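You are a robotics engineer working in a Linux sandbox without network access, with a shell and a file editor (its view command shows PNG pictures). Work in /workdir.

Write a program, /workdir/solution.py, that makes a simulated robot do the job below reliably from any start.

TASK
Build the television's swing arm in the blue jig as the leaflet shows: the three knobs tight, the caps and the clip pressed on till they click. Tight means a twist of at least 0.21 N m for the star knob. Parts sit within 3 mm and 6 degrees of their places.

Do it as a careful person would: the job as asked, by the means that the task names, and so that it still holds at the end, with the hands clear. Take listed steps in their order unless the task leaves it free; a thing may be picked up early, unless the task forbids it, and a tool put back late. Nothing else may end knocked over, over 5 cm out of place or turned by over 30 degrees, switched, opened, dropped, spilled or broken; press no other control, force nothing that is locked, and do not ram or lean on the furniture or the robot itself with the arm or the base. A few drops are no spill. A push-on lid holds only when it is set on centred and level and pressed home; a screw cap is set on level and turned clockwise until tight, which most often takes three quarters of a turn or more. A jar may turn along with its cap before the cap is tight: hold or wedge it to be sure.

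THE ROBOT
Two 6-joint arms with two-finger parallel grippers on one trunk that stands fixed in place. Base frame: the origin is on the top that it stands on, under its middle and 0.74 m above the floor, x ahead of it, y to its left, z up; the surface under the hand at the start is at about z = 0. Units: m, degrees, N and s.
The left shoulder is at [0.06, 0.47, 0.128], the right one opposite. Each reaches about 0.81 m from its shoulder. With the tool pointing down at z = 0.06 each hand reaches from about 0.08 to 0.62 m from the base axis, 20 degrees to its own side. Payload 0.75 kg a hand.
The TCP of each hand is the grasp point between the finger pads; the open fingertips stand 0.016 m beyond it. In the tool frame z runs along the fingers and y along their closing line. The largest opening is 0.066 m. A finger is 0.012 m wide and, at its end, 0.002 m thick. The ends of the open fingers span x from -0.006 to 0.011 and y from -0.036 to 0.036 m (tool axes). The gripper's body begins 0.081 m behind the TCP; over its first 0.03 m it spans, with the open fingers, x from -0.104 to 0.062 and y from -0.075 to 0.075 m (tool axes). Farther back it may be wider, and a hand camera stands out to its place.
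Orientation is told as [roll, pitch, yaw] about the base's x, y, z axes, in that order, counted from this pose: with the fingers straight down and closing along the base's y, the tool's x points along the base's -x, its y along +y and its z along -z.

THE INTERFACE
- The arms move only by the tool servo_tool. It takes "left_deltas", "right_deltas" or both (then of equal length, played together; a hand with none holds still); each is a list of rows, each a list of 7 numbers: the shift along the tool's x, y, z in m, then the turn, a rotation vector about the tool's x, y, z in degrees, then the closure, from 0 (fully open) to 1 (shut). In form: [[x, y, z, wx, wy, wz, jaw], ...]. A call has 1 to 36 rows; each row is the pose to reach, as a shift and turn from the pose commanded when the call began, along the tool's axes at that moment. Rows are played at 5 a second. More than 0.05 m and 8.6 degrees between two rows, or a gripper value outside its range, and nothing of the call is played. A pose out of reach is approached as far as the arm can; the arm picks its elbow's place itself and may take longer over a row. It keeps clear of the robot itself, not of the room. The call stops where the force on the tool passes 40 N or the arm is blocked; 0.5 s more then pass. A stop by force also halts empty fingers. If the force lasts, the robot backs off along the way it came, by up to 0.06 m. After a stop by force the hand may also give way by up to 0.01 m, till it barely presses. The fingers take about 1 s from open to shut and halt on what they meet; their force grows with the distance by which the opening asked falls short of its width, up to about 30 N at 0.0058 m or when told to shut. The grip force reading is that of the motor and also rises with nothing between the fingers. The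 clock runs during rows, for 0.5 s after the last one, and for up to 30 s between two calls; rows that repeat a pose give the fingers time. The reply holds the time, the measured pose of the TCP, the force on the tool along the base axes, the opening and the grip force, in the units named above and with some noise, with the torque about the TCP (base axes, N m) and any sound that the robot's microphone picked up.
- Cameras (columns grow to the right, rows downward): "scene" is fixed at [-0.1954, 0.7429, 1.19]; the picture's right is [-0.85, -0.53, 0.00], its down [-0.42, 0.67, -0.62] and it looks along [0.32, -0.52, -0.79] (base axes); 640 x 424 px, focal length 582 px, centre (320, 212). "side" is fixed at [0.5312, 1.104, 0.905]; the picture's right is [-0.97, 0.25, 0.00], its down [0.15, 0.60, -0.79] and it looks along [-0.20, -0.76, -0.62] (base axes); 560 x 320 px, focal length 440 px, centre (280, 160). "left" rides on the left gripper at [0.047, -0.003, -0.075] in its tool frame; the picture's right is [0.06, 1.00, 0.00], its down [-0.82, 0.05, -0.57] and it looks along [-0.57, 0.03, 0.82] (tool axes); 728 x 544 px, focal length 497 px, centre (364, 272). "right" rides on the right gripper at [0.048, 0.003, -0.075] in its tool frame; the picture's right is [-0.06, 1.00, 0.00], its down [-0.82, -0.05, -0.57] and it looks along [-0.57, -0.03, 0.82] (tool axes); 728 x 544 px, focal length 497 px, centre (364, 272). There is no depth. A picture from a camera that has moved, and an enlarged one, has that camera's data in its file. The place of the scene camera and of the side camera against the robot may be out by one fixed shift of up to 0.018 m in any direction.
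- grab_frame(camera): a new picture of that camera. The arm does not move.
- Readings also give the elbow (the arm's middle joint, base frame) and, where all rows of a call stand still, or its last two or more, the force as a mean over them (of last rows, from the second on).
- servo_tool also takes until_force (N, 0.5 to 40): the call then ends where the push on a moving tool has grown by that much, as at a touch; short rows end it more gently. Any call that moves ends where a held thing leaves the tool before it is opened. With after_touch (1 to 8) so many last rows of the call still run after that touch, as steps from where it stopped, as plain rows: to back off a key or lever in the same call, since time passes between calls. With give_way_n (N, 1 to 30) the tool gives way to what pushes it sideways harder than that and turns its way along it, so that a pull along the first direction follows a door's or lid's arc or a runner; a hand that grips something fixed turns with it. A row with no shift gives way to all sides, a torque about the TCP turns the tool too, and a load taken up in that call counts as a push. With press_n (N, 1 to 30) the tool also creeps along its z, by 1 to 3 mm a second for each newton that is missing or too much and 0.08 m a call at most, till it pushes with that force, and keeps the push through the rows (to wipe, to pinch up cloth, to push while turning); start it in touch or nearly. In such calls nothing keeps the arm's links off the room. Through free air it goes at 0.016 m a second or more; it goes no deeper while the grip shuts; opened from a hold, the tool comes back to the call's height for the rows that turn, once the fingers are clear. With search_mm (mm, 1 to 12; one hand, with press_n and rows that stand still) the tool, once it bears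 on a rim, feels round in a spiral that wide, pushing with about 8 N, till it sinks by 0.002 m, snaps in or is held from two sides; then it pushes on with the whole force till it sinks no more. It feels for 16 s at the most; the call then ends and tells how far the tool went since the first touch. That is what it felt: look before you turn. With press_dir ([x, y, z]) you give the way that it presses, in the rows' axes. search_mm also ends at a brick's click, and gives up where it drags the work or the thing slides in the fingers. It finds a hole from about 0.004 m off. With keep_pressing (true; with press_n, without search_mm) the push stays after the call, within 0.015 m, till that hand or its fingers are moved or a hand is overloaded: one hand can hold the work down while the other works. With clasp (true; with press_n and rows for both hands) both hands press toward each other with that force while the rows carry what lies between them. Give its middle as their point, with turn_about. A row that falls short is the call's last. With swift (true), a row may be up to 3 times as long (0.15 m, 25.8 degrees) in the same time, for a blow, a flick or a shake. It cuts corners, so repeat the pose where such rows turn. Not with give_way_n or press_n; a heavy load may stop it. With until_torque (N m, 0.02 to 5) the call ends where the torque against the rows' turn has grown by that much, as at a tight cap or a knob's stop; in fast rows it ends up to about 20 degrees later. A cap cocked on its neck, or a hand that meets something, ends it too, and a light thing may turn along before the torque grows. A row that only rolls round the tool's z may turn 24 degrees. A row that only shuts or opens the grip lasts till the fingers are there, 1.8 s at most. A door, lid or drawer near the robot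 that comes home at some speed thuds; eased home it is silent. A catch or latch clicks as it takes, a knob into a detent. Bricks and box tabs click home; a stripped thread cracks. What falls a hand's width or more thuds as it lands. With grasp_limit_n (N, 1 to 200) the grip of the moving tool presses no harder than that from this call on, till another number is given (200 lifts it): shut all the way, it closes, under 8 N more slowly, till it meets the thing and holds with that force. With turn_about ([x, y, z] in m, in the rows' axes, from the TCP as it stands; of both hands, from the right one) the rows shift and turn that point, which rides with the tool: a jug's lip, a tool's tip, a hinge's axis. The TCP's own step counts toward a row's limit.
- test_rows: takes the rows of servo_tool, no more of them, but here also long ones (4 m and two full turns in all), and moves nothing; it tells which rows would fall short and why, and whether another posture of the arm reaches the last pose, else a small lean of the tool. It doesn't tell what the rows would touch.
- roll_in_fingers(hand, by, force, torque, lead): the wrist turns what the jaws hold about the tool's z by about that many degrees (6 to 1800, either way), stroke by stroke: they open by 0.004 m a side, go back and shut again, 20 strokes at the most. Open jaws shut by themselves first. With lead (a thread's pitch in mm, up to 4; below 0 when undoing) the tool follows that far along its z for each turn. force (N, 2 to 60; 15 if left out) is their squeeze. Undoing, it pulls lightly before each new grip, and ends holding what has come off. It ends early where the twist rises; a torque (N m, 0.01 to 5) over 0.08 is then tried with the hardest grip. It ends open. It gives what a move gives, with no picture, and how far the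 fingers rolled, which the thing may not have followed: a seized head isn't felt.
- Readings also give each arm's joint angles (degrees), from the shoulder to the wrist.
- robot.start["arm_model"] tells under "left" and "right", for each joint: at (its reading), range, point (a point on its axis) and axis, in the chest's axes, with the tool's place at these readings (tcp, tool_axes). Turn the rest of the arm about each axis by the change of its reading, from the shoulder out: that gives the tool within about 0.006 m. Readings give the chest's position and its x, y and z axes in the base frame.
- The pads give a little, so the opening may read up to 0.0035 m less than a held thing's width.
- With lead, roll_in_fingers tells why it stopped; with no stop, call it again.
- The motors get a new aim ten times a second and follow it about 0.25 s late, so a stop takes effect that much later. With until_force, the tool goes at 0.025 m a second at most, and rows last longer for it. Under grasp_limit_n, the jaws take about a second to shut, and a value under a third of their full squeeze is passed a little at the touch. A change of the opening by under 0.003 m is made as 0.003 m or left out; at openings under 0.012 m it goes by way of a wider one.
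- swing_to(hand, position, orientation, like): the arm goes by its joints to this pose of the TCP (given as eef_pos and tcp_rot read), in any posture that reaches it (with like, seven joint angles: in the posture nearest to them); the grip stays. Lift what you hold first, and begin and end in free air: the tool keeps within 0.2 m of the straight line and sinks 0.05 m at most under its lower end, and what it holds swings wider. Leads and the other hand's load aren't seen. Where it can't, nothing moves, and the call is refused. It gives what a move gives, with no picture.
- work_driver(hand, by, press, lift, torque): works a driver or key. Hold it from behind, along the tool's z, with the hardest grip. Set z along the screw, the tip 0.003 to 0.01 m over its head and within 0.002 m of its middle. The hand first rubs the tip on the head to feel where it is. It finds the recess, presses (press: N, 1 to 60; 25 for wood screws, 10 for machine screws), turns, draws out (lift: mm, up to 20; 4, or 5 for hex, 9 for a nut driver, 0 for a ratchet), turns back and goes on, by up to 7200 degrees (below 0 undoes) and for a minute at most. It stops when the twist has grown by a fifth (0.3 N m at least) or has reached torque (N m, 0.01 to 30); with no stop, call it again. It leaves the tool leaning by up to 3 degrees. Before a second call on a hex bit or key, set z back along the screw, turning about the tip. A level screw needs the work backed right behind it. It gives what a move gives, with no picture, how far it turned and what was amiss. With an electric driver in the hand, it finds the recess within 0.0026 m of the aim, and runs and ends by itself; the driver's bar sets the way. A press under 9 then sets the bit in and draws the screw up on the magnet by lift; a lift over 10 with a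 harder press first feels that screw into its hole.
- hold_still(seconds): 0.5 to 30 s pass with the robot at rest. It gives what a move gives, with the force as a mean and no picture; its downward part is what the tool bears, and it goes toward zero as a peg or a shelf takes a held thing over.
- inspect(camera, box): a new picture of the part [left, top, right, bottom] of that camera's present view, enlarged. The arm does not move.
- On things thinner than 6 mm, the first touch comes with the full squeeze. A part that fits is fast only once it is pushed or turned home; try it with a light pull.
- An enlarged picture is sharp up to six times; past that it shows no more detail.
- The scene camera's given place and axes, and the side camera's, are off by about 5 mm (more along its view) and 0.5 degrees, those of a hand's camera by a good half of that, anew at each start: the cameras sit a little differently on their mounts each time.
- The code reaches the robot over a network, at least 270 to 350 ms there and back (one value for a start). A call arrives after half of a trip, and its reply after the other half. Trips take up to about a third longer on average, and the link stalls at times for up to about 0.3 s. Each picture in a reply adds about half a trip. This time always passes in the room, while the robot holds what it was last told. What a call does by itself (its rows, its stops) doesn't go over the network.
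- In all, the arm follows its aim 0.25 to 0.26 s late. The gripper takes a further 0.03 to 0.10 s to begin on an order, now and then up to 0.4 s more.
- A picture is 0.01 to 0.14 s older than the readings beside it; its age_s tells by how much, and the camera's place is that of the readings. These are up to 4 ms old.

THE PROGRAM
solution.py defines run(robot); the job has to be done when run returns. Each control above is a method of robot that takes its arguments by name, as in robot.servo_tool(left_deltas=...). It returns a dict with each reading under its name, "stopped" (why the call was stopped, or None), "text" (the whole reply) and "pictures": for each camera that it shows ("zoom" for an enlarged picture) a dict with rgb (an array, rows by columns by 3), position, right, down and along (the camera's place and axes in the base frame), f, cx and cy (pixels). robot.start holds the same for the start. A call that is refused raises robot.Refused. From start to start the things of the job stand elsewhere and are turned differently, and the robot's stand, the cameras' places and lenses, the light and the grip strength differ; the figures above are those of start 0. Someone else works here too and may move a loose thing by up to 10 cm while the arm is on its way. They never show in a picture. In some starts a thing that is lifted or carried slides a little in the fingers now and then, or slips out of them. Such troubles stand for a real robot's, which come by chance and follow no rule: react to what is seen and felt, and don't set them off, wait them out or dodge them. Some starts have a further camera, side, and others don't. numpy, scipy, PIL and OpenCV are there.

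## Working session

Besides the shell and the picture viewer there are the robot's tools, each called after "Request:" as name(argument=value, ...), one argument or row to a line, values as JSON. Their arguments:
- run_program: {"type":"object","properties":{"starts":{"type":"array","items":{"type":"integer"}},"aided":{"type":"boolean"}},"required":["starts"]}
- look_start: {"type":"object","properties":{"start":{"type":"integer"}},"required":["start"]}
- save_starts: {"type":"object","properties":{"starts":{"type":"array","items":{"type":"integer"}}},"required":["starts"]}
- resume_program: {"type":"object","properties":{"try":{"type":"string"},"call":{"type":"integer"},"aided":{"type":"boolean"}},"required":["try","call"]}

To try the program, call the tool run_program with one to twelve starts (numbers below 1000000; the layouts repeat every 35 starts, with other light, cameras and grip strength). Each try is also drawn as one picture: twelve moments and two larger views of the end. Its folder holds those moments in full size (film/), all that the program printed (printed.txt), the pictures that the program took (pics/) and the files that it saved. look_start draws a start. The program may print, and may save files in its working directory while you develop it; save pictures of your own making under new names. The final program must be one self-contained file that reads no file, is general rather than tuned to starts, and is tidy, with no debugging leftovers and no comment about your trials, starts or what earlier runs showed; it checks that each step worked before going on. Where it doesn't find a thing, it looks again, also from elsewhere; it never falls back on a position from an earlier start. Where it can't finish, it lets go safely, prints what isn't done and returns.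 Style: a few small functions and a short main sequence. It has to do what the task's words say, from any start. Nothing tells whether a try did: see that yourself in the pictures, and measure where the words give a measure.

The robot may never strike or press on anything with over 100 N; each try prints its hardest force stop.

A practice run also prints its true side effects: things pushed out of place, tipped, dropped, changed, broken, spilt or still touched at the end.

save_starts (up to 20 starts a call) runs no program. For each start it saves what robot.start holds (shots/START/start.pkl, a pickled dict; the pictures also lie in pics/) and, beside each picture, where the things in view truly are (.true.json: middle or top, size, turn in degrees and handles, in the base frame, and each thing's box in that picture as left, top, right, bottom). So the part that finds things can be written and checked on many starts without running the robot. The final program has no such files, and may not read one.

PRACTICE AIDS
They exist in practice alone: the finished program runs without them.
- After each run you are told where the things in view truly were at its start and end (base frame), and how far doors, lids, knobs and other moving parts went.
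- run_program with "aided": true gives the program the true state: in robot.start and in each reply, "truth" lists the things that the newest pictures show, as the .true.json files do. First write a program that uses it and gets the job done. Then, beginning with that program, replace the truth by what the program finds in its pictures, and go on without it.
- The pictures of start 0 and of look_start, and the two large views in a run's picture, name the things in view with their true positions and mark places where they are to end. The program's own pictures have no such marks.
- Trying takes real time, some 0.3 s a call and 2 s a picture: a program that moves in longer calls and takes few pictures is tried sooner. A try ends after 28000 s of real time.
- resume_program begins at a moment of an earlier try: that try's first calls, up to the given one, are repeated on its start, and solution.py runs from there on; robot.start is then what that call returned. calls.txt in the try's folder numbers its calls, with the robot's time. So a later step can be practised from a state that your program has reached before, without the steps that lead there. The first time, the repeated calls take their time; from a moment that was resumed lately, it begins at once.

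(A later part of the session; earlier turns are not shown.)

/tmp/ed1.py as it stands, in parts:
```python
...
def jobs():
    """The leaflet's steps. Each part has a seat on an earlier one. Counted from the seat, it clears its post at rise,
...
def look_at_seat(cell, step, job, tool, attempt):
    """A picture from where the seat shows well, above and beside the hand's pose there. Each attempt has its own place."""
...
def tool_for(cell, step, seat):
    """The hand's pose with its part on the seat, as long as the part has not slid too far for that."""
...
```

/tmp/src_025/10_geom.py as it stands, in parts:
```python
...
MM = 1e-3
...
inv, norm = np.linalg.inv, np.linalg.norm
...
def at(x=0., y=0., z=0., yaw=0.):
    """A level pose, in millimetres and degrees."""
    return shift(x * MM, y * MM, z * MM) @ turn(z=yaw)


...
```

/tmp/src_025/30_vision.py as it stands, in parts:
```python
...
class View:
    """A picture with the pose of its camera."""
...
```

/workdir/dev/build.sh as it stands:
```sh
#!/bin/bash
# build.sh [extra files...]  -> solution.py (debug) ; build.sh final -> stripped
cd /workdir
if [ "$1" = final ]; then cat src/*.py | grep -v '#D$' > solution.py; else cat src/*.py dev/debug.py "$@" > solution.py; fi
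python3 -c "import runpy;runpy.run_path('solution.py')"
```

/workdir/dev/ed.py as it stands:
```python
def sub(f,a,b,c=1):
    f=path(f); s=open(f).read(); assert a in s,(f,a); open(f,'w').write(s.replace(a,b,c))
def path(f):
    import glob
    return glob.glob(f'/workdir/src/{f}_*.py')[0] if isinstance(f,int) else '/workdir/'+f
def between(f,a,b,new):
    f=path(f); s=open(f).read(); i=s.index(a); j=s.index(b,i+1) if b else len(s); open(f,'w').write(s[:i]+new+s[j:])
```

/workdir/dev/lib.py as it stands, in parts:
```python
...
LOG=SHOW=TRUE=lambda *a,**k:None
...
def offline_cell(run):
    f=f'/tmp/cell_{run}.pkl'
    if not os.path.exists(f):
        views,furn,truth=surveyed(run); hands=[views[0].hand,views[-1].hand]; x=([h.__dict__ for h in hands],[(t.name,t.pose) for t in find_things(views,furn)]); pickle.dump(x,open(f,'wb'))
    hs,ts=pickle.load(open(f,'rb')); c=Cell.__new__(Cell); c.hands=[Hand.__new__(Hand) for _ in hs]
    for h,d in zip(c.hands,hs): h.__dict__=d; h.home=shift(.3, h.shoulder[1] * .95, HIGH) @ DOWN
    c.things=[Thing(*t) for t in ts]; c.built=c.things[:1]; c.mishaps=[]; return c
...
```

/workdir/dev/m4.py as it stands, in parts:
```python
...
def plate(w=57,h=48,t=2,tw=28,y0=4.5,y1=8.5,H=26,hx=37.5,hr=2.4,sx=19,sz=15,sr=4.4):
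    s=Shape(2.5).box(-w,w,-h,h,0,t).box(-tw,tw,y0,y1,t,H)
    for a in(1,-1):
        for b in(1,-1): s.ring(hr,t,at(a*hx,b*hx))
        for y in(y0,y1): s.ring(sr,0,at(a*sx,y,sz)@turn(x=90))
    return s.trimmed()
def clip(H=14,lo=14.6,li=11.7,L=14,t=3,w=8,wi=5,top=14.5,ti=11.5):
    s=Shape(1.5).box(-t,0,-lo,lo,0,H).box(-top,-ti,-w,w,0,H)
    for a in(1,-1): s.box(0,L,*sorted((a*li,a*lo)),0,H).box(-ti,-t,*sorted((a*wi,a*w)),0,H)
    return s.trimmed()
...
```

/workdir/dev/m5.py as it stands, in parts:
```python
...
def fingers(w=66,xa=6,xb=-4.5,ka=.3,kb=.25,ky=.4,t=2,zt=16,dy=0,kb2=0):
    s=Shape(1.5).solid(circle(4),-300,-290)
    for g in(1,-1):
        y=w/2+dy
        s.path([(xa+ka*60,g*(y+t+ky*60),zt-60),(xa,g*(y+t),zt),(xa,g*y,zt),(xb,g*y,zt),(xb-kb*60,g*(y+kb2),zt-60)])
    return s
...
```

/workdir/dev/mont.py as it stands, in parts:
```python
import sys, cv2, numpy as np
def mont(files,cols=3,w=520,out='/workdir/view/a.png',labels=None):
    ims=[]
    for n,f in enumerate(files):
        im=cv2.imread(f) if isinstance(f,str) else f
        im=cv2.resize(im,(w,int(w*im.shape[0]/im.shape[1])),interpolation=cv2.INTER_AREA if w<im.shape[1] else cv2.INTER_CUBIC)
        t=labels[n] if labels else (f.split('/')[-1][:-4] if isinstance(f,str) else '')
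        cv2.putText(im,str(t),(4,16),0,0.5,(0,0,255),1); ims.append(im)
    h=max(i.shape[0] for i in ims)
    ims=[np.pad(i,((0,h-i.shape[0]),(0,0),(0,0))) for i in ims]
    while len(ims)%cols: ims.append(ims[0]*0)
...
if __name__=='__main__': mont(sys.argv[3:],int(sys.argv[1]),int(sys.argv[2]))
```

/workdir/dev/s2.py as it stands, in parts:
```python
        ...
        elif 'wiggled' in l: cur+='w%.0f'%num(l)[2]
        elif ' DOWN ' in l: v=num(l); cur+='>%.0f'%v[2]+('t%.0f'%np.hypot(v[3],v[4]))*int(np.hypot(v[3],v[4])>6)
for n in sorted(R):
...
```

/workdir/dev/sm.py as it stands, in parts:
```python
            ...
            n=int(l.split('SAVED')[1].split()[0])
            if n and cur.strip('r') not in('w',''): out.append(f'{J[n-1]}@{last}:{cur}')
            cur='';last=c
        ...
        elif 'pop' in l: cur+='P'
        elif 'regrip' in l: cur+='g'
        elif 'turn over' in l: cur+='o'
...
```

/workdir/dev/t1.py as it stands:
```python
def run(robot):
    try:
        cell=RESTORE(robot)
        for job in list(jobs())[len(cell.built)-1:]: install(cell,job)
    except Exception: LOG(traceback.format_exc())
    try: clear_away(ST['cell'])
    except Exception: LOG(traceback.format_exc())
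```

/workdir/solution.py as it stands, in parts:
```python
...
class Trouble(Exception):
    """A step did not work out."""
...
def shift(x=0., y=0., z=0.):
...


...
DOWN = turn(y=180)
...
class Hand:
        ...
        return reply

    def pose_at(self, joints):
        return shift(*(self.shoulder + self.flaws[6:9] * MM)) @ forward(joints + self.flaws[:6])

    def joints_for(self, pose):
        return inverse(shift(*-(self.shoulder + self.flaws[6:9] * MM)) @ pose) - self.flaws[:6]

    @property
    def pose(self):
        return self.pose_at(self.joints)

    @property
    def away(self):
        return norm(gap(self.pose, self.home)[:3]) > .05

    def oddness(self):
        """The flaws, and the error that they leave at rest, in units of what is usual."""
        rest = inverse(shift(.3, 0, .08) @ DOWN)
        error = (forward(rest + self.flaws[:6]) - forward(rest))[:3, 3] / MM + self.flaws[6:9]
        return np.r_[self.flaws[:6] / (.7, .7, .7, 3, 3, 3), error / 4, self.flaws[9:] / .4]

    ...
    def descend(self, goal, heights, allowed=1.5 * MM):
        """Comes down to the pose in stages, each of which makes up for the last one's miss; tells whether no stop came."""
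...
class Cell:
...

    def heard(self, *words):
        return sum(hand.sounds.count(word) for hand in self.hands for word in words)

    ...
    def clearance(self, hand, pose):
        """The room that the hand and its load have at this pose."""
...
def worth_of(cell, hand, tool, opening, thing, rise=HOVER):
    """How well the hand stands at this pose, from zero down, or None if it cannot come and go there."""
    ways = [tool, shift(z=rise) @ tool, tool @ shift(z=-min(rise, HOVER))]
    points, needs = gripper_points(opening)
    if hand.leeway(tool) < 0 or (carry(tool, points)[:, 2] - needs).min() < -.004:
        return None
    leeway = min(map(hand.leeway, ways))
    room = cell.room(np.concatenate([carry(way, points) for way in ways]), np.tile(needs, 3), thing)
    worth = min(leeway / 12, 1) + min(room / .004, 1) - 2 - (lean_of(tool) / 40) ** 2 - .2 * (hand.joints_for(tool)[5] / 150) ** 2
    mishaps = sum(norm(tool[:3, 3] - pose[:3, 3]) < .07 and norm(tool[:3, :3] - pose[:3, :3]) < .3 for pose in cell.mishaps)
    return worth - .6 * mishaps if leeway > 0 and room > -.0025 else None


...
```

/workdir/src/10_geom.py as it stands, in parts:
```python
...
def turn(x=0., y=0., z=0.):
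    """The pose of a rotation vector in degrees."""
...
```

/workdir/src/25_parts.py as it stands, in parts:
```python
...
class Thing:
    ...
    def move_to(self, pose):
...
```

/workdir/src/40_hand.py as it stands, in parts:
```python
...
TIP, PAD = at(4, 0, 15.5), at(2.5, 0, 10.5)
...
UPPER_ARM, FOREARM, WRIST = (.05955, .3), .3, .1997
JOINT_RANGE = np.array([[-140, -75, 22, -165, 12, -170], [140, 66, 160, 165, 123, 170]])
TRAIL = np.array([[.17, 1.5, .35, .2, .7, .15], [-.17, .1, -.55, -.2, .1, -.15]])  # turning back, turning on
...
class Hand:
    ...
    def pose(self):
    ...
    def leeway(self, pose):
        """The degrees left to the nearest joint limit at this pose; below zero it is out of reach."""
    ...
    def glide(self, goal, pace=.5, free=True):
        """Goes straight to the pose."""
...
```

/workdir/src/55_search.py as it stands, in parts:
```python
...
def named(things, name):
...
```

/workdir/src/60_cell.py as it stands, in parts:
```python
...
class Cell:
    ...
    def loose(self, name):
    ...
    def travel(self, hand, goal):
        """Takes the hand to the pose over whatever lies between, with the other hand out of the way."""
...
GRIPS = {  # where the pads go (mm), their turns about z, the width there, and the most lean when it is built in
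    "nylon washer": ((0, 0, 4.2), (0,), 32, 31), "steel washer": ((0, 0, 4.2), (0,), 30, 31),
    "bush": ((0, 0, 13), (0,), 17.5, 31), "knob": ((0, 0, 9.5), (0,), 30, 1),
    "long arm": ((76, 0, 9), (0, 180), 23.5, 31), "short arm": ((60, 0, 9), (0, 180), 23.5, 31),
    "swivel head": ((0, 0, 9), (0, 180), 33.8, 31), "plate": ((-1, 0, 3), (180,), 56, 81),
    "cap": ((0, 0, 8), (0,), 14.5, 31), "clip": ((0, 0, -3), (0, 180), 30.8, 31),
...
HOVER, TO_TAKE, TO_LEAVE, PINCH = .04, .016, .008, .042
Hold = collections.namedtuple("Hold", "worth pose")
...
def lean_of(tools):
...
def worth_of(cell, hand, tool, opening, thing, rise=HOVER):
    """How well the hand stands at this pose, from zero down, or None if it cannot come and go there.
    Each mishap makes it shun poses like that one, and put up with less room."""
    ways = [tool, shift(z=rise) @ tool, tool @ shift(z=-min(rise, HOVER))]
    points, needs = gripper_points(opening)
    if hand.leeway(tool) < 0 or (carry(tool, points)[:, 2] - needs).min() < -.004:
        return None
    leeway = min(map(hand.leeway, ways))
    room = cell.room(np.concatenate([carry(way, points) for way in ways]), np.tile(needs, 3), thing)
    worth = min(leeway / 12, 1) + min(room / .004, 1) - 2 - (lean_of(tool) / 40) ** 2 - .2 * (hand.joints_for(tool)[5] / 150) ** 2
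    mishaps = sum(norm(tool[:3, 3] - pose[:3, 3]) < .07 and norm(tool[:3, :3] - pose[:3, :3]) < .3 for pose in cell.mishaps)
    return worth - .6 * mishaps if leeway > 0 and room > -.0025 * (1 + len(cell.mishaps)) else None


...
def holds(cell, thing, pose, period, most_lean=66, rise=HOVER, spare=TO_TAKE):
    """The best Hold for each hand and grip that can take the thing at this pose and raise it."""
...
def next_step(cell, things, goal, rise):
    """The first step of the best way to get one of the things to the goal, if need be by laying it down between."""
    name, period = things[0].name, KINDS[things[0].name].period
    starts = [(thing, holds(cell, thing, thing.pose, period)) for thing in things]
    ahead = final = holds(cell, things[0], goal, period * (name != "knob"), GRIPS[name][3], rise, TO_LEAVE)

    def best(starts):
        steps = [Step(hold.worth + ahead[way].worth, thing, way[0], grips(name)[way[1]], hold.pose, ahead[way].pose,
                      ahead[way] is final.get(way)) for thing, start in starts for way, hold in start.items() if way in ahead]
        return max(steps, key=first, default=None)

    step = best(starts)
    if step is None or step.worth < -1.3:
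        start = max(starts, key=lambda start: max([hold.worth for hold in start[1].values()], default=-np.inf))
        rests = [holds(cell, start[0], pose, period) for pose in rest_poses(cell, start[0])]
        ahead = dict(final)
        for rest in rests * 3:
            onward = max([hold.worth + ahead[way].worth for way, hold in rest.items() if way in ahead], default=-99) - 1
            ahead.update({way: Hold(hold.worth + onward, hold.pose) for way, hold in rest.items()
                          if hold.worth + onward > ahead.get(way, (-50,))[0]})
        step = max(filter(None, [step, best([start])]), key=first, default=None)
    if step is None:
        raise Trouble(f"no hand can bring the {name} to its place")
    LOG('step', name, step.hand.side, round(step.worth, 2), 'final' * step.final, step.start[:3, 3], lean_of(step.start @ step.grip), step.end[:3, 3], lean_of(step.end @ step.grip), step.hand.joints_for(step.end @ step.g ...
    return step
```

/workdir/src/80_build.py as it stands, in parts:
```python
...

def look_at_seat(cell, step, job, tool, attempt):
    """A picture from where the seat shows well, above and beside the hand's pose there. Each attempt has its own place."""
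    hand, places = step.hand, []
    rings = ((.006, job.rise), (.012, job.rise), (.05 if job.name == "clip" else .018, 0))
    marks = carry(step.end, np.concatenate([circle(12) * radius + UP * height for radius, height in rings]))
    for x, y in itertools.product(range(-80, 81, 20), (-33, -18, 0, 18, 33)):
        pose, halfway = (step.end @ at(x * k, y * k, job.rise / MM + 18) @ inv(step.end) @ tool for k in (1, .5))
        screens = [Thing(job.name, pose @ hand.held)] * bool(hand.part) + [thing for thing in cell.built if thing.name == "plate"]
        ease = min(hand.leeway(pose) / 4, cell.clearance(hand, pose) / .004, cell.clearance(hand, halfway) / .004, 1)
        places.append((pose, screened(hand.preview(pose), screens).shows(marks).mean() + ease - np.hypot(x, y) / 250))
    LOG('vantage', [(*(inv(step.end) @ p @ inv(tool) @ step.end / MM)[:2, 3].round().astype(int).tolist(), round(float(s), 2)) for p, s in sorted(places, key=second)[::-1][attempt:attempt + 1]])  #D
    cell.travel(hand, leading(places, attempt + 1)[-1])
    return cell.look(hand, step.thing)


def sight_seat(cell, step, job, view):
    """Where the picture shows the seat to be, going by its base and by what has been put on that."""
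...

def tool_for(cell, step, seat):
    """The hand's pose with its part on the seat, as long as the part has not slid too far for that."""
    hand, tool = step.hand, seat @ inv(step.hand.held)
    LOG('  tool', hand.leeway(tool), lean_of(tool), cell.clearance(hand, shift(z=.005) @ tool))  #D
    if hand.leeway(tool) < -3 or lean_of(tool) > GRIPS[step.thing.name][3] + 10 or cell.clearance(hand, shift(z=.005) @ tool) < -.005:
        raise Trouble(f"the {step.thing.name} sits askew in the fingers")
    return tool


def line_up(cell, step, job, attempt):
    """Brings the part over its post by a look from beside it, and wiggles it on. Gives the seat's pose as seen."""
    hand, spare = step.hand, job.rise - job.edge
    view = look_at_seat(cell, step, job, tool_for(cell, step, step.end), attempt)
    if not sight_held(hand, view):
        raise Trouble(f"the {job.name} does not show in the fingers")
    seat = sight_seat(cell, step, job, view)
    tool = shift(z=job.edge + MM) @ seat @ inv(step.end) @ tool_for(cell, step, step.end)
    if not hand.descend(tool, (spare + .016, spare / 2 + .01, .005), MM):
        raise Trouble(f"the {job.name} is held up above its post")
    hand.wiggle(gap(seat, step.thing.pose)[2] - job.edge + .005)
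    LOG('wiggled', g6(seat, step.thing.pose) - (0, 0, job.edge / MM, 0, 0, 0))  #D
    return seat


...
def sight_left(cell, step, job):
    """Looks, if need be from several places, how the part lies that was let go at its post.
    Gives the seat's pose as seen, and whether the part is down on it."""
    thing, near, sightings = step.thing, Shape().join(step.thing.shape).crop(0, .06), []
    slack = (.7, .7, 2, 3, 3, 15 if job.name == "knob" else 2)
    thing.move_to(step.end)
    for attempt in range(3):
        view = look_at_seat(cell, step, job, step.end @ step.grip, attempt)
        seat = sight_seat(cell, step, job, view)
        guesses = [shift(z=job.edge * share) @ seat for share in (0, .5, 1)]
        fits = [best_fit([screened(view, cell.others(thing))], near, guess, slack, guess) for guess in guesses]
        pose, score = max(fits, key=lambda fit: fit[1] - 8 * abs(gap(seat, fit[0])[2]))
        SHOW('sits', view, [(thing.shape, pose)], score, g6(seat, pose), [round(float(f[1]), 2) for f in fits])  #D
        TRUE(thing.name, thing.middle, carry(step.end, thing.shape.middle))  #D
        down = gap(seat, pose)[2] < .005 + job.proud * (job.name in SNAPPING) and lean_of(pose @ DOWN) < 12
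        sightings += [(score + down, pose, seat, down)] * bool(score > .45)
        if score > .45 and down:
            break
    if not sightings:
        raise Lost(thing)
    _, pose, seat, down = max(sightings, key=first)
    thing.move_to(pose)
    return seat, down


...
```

```bash
cd /workdir && for r in 2 18 29 34; do echo == $r; awk '/SAVED 15/{p=1} /SAVED 16/{p=0} p' runs/025_start$r/log.txt | grep -E "step|_held|width|TROUBLE|wiggled|laid" | sed -E 's/ +/ /g; s/\[ /[/g' | cut -c1-170 | head -16; done
```

```text
== 2
[795 2030s] step plate left -5.5 [0.233 0.393 0.013] 10.4802 [0.237 0.385 0.017] 10.0 [-15.642 -13.535 147.398 -12.426 49.505 112.086]
[804 2055s] width 0.0557 [-0.9 -0.4 -0.2 -0.1 -0.5 -0.1]
[807 2062s] a_held 0.6675 [-0.9 -0.1 -0.6 -0. -0.1 -0.1]
[810 2068s] laid [-0.1 0.2 -0.8 -0.1 -0.7 -0.1]
[812 2073s] step plate left -3.19 final [0.237 0.385 0.017] 40.0 [0.317 -0.06 0.12 ] 50.0 [-48.08 52.486 38.957 -49.512 91.158 -88.105]
[822 2094s] width 0.0552 [2.9 1.5 0.9 -0.1 0.9 1.6]
[827 2108s] a_held 0.578 [-5.4 0. 3. -0.5 -5.6 -1. ]
[829 2115s] TROUBLE the plate has got lost
[838 2138s] step plate right -4.98 [0.271 -0.12 0.028] 22.859 [0.122 0. 0.017] 20.0 [74.274 33.815 81.373 20.623 70.62 -113.036]
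[844 2153s] width 0.0557 [1.5 -1.7 -0.7 -0. -0.2 -0.5]
[849 2166s] a_held 0.6205 [-0.3 -0.1 -0.6 0.4 -0.1 0.7]
[854 2174s] laid [0. 0.1 0.6 0.5 0.1 -0.4]
[856 2178s] step plate left -3.13 final [0.122 0. 0.017] 40.0 [0.317 -0.06 0.12 ] 50.0 [-48.08 52.486 38.957 -49.512 91.158 -88.105]
[867 2207s] width 0.0557 [-1.3 0.5 -1.2 -0.1 0.1 -0.2]
[872 2221s] a_held 0.635 [-1.6 0. 0.3 0.3 -2.9 0.3]
[879 2238s] wiggled [0.9 -3.4 2.2 -1. 0.6 0.3]
== 18
[785 2088s] step plate left -3.68 final [0.478 0.352 0.012] 28.6513 [0.314 0.04 0.12 ] 60.0 [-38.105 37.049 73.179 -56.988 91.44 -63.687]
[793 2105s] width 0.0558 [1. -0.5 0.2 -0.1 -0.5 -0. ]
[798 2120s] a_held 0.7156 [-0.1 0.2 -0.3 -0. -1.4 0.1]
[803 2134s] wiggled [0.6 0.5 -6.1 0.3 0.4 0.1]
[806 2154s] a_held 0.663 [0.3 0. -0.7 -0.2 -2.7 0.6]
== 29
[721 1914s] width 0.0073 [-0.7 3.4 -1.4 0.6 -0.1 -0. ] [7.7 -3.7 3.6]
[742 1972s] step plate left -2.96 final [0.168 0.059 0.015] 45.4994 [0.318 -0.061 0.12 ] 45.0 [-49.695 48.082 44.388 -44.996 85.662 -94.93 ]
[750 1997s] width 0.0558 [0.6 -1.6 -1.1 -0.3 0.3 0.1]
[754 2008s] a_held 0.6415 [-1.1 0.1 0.9 0.9 -1. 0.8]
[758 2021s] wiggled [0.2 1.4 -1.4 0.3 -0.4 0.3]
[760 2033s] a_held 0.6669 [0. 0. -0.1 0. 0. -0. ]
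[762 2044s] a_held 0.6608 [-0.1 -0. 0.1 0.1 -0.4 0.2]
[764 2047s] a_held 0.6581 [0.1 0. -0.1 -0.1 0.3 -0.1]
[769 2062s] wiggled [0.7 1.2 2.1 0. -0.1 0.3]
[771 2073s] a_held 0.6294 [-0.1 0. 0. -0.1 -0.8 0.2]
== 34
[759 2035s] step plate left -6.86 [0.572 0.334 0.016] 0.7383 [0.117 -0.064 0.017] 0.0 [-85.272 43.352 61.296 2.819 73.734 -54.241]
[766 2054s] width 0.0554 [-0.8 -1.2 -0.6 -0.3 0.2 -0.1]
[772 2072s] a_held 0.699 [0.4 0. 0. 0.2 -0.7 0.2]
[775 2077s] laid [0.8 -0.3 -0.8 -0.4 0. -0.1]
[777 2081s] step plate right -5.8 [0.117 -0.064 0.017] 20.0 [0.114 -0.053 0.017] 20.0 [80.893 34.101 81.213 4.488 81.358 18.459]
[785 2102s] width 0.0557 [-2. -0.6 -1.6 -0.1 0.1 0.1]
[789 2112s] a_held 0.6978 [0.5 -0.2 -0.1 -0.2 -0.5 -0.2]
[792 2118s] laid [-1. -0.1 -1.9 0.1 0. -0. ]
[794 2121s] step plate right -3.55 final [0.114 -0.053 0.017] 60.0 [0.316 -0.16 0.12 ] 30.0 [49.609 32.081 66.855 2.783 108.404 10.328]
[804 2149s] width 0.0557 [-2.3 0.3 -1.8 0.1 0.4 0.5]
[808 2161s] a_held 0.5142 [-0.7 0.1 1.1 0.2 -0.5 0.1]
[815 2178s] wiggled [-1.8 -1.6 1.6 -0.4 0.5 0.1]
[818 2197s] a_held 0.5371 [1.2 -0.1 -2.2 -0.1 -5.1 0.4]
[820 2200s] a_held 0.5372 [-0.1 -0. -0.1 0.2 -0.2 0. ]
[825 2216s] wiggled [1. -0.2 -7.3 -0.6 0.7 0. ]
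[828 2236s] a_held 0.5905 [0.1 0. 0.1 -0.1 0.9 -0. ]
```

```bash
cd /workdir/dev && cat > /tmp/ed4.py <<'EOF'
from ed import *
sub(40,'165, 123, 170]','165, 122, 170]')
sub(60,'''    ahead = final = holds(cell, things[0], goal, period * (name != "knob"), GRIPS[name][3], rise, TO_LEAVE)
''','''    ahead = final = holds(cell, things[0], goal, period * (name != "knob"), GRIPS[name][3], rise, TO_LEAVE)
    if name == "plate":  # It can be tipped up in the fingers.
        ahead = final = {(hand, k + 2): Hold(hold.worth - 1, hold.pose) for (hand, k), hold in final.items()} | final
''')
sub(80,'''def line_up(''','''def tip_up(cell, step):
    """Tips the plate up in the fingers against the end of the head, if the wrist needs that to reach."""
    hand = step.hand
    tipped = PAD @ turn(y=min(lean_of(step.end @ inv(hand.held)) - 17, 20)) @ inv(PAD) @ hand.held
    now, then = (hand.leeway(step.end @ at(z=34) @ inv(held)) for held in (hand.held, tipped))
    if now < min(10, then - 4):
        LOG('tip up', now, then)  #D
        cell.travel(hand, step.end @ at(28, 0, 22) @ inv(tipped))
        for out in (-4, 12):
            hand.glide(step.end @ at(out, 0, 22) @ inv(tipped), .2, out > 0)
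        hand.held = tipped


def line_up(''')
sub(80,'''    view = look_at_seat(cell, step, job, tool_for(''','''    if job.name == "plate":
        tip_up(cell, step)
    view = look_at_seat(cell, step, job, tool_for(''')
EOF
PYTHONPATH=. python3 /tmp/ed4.py
cat > p7.py <<'EOF'
import lib
from lib import *
c=offline_cell(sys.argv[1]); lib.LOG=lambda *a: a[0] in('vantage','  tool') and print(*[round(float(x),4) if isinstance(x,float) else x for x in a[1:]],end=' ')
c.travel=c.look=lambda *a:None
for h in c.hands:
    h.first_view=View(dict(rgb=np.zeros((544,728,3),np.uint8),f=497,cx=364,cy=272,position=(0,0,0),right=(1,0,0),down=(0,1,0),along=(0,0,1)))
for n,job in enumerate(jobs()):
    goal=named(c.built,job.base).pose@job.seat; ts=c.loose(job.name)
    for k in range(4):
        s=next_step(c,ts,goal,job.rise+.018); s.thing.move_to(s.end); ts=[s.thing]
        if s.final: break
    h=s.hand; h.part=s.thing; h.held=inv(s.grip); h.width=GRIPS[job.name][2]*MM; print(job.name,k,h.side,end=' '); t=time.time()
    try: tool_for(c,s,s.end)
    except Trouble as e: print(e,end=' ')
    for a in range(3): look_at_seat(c,s,job,s.end@s.grip,a)
    h.part=None; h.width+=.008; print('|',end=' '); look_at_seat(c,s,job,s.end@s.grip,0); print(round(time.time()-t,1))
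    ts[0].move_to(goal); c.built.append(ts[0])
EOF
export OMP_NUM_THREADS=1; python3 p7.py 025_start1 > /tmp/a0 & python3 p7.py 025_start10 > /tmp/a1; wait; cat /tmp/a0 /tmp/a1
```

```text
nylon washer 1 left 46.2054 0.0 0.0042 [(20, -18, 1.78)] [(20, 0, 1.75)] [(20, -33, 1.73)] | [(0, 0, 2.0)] 0.1
bush 1 left 47.2338 0.0 0.0016 [(0, 33, 1.78)] [(0, -33, 1.78)] [(20, -18, 1.78)] | [(0, 0, 2.0)] 0.1
long arm 0 left 39.0474 0.0 0.0012 [(-60, -33, 1.56)] [(-60, 33, 1.53)] [(-60, 18, 1.25)] | [(-80, 0, 1.68)] 0.1
steel washer 1 left 48.594 0.0 0.0042 [(20, -18, 1.78)] [(20, 0, 1.78)] [(20, -33, 1.73)] | [(0, 0, 2.0)] 0.1
knob 1 left 49.6283 0.0 0.0024 [(20, 0, 1.84)] [(20, -18, 1.81)] [(20, -33, 1.79)] | [(0, 0, 2.0)] 0.1
nylon washer 0 right 25.1395 5.0 0.0037 [(20, 18, 1.7)] [(20, 0, 1.7)] [(20, 33, 1.68)] | [(0, 0, 2.0)] 0.1
bush 0 right 25.555 5.0 0.0016 [(0, 33, 1.78)] [(0, -33, 1.78)] [(20, 18, 1.67)] | [(0, 0, 2.0)] 0.1
short arm 0 left 25.7078 10.0 0.0012 [(-40, -33, 1.49)] [(-60, 33, 1.48)] [(-60, -33, 1.48)] | [(-60, 0, 1.7)] 0.1
steel washer 0 right 25.2824 5.0 0.0037 [(20, 18, 1.75)] [(20, 0, 1.75)] [(20, 33, 1.73)] | [(0, 0, 2.0)] 0.2
knob 0 right 20.3991 0.0 0.0024 [(-80, 0, 1.68)] [(-60, 0, 1.65)] [(-80, 18, 1.64)] | [(0, 0, 2.0)] 0.2
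nylon washer 0 right 39.3588 5.0 0.0015 [(20, 18, 1.7)] [(20, 0, 1.7)] [(20, 33, 1.68)] | [(0, 0, 2.0)] 0.1
bush 0 right 39.8984 5.0 0.0015 [(0, 33, 1.78)] [(0, -33, 1.78)] [(20, 18, 1.67)] | [(0, 0, 2.0)] 0.1
swivel head 1 right 36.0286 0.0 0.0012 [(-20, -33, 1.65)] [(-20, 33, 1.6)] [(80, 0, 1.54)] | [(0, 0, 2.0)] 0.2
steel washer 0 right 34.5672 0.0 0.0042 [(20, 18, 1.78)] [(-60, 0, 1.76)] [(20, 0, 1.75)] | [(0, 0, 2.0)] 0.1
knob 1 right 33.2668 0.0 0.0024 [(20, 0, 1.84)] [(20, 18, 1.81)] [(20, 33, 1.79)] | [(0, 0, 2.0)] 0.1
plate 1 right -1.2352 30.0 0.0014 [(60, 0, 1.76)] [(60, 18, 1.75)] [(60, -18, 1.75)] | [(20, 18, 0.36)] 0.2
cap 0 right 18.5482 15.0 0.0033 [(20, 0, 1.86)] [(20, 33, 1.79)] [(20, -33, 1.79)] | [(20, 0, 1.86)] 0.2
cap 0 right 17.4579 15.0 0.0033 [(20, 0, 1.86)] [(20, 33, 1.79)] [(20, -33, 1.79)] | [(20, 0, 1.86)] 0.2
clip 1 left 35.5521 10.0 0.0009 [(-20, 0, 1.73)] [(-20, 18, 1.67)] [(-20, -18, 1.64)] | [(0, 0, 1.81)] 0.2
nylon washer 1 left 49.4805 0.0 0.0042 [(20, 18, 1.78)] [(20, -18, 1.78)] [(20, 0, 1.75)] | [(0, 0, 2.0)] 0.2
bush 0 left 51.7422 0.0 0.0016 [(20, 0, 1.81)] [(0, 33, 1.78)] [(0, -33, 1.78)] | [(0, 0, 2.0)] 0.1
long arm 0 left 39.077 0.0 0.0012 [(-80, -33, 1.51)] [(-80, 33, 1.46)] [(60, 33, 1.34)] | [(0, 0, 2.0)] 0.2
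steel washer 1 left 53.3679 0.0 0.0042 [(20, 0, 1.84)] [(20, -18, 1.81)] [(20, -33, 1.79)] | [(0, 0, 2.0)] 0.2
knob 1 left 53.9867 0.0 0.0024 [(20, 0, 1.86)] [(20, 18, 1.84)] [(20, -18, 1.84)] | [(0, 0, 2.0)] 0.2
nylon washer 0 right 24.4459 15.0 0.0027 [(0, 33, 1.73)] [(20, 18, 1.7)] [(20, 0, 1.7)] | [(-20, 0, 1.92)] 0.1
bush 0 right 24.9097 15.0 0.0022 [(0, 33, 1.78)] [(0, 18, 1.76)] [(0, -33, 1.76)] | [(-20, 0, 1.92)] 0.1
short arm 1 right 24.1876 5.0 0.0012 [(-40, -33, 1.63)] [(-40, -18, 1.35)] [(-60, -33, 1.34)] | [(-40, -18, 1.77)] 0.2
steel washer 0 right 23.2658 15.0 0.0027 [(0, 33, 1.78)] [(20, 18, 1.75)] [(20, 33, 1.73)] | [(0, 0, 2.0)] 0.2
knob 1 left 40.8746 0.0 0.0024 [(20, 0, 1.86)] [(20, 18, 1.84)] [(20, -18, 1.84)] | [(0, 0, 2.0)] 0.2
nylon washer 0 right 28.1284 0.0 0.0025 [(-80, 18, 1.64)] [(-80, 0, 1.62)] [(-60, 0, 1.59)] | [(0, 0, 2.0)] 0.1
bush 0 right 32.9941 5.0 0.0015 [(0, -33, 1.87)] [(0, 33, 1.84)] [(20, 18, 1.75)] | [(0, 0, 2.0)] 0.1
swivel head 1 right 28.3439 0.0 0.0012 [(-20, 33, 1.57)] [(80, -18, 1.53)] [(80, 0, 1.51)] | [(0, 0, 2.0)] 0.2
steel washer 0 right 28.407 0.0 0.0042 [(20, -18, 1.81)] [(20, -33, 1.73)] [(-60, 0, 1.73)] | [(0, 0, 2.0)] 0.1
knob 1 right 28.3033 0.0 0.0024 [(-80, 0, 1.68)] [(-60, 0, 1.65)] [(20, 33, 1.61)] | [(0, 0, 2.0)] 0.1
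plate 0 left 11.6503 55.0 0.0014 [(20, 0, 1.92)] [(20, -18, 1.89)] [(40, 0, 1.84)] | [(0, 0, 2.0)] 0.2
cap 0 right 23.3212 10.0 0.0015 [(20, 0, 1.86)] [(20, 18, 1.84)] [(20, -18, 1.84)] | [(20, 0, 1.86)] 0.2
cap 0 left 15.178 30.0 0.0033 [(40, 0, 1.76)] [(40, 18, 1.71)] [(20, 33, 1.71)] | [(20, 0, 1.81)] 0.2
clip 2 left 46.4181 0.0 0.0009 [(20, 0, 1.67)] [(20, 18, 1.64)] [(20, -18, 1.64)] | [(-20, 0, 1.81)] 0.2
```

```bash
cd /workdir/dev && cat > /tmp/ed5.py <<'EOF'
from ed import *
sub(80,'def look_at_seat(cell, step, job, tool, attempt):','def look_at_seat(cell, step, job, attempt):')
sub(80,'job.rise / MM + 18) @ inv(step.end) @ tool for k','job.rise / MM + 18) @ inv(hand.held) for k')
sub(80,' + [thing for thing in cell.built if thing.name == "plate"]',' + cell.built')
sub(80,'inv(step.end) @ p @ inv(tool) @ step.end / MM','inv(step.end) @ p @ hand.held / MM')
between(80,'def tool_for(','def tip_up(','''def check_grip(cell, step):
    """Makes sure that the part has not slid too far in the fingers to be brought to its seat."""
    hand, tool = step.hand, step.end @ inv(step.hand.held)
    leeway, room = min(hand.leeway(tool), hand.leeway(shift(z=.03) @ tool)), cell.clearance(hand, shift(z=.005) @ tool)
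    LOG('  tool', leeway, lean_of(tool), room)  #D
    if leeway < -3.5 or room < -.003 - cell.leniency or lean_of(tool) > GRIPS[step.thing.name][3] + 10:
        raise Trouble(f"the {step.thing.name} sits askew in the fingers")


''')
sub(80,'''    view = look_at_seat(cell, step, job, tool_for(cell, step, step.end), attempt)
''','''    check_grip(cell, step)
    view = look_at_seat(cell, step, job, attempt)
''')
sub(80,'''    seat = sight_seat(cell, step, job, view)
    tool = shift(z=job.edge + MM) @ seat @ inv(step.end) @ tool_for(cell, step, step.end)
    if not hand.descend(tool, (''','''    check_grip(cell, step)
    seat = sight_seat(cell, step, job, view)
    if not hand.descend(shift(z=job.edge + MM) @ seat @ inv(hand.held), (''')
sub(80,'look_at_seat(cell, step, job, step.end @ step.grip, attempt)','look_at_seat(cell, step, job, attempt)')
sub(60,'room > -.0025 * (1 + len(cell.mishaps)) else None','room > -cell.leniency else None')
sub(60,''', or None if it cannot come and go there.
    Each mishap makes it shun poses like that one, and put up with less room."""''',''', or None if it cannot come and go there."""''')
sub(60,'    def heard(self','''    @property
    def leniency(self):
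        """How much of the room that a hand needs it may do without: more, the less has worked so far."""
        return .0025 * (1 + len(self.mishaps))

    def heard(self''')
sub('dev/s2.py',"elif ' DOWN ' in l:","elif ' down search' in l: cur+='s'\n        elif ' DOWN ' in l:")
sub('dev/sm.py',"elif 'regrip' in l: cur+='g'","elif 'let go' in l: cur+='g'\n        elif 'tip up' in l: cur+='u'\n        elif '_sits' in l: cur+='.'")
sub('dev/sm.py',"not in('w','')","not in('w','w.','')")
EOF
PYTHONPATH=. python3 /tmp/ed5.py; cd ..; dev/build.sh dev/t1.py; python3 -m pyflakes solution.py 2>&1 | head
```

```text
python3.13: No module named pyflakes
```

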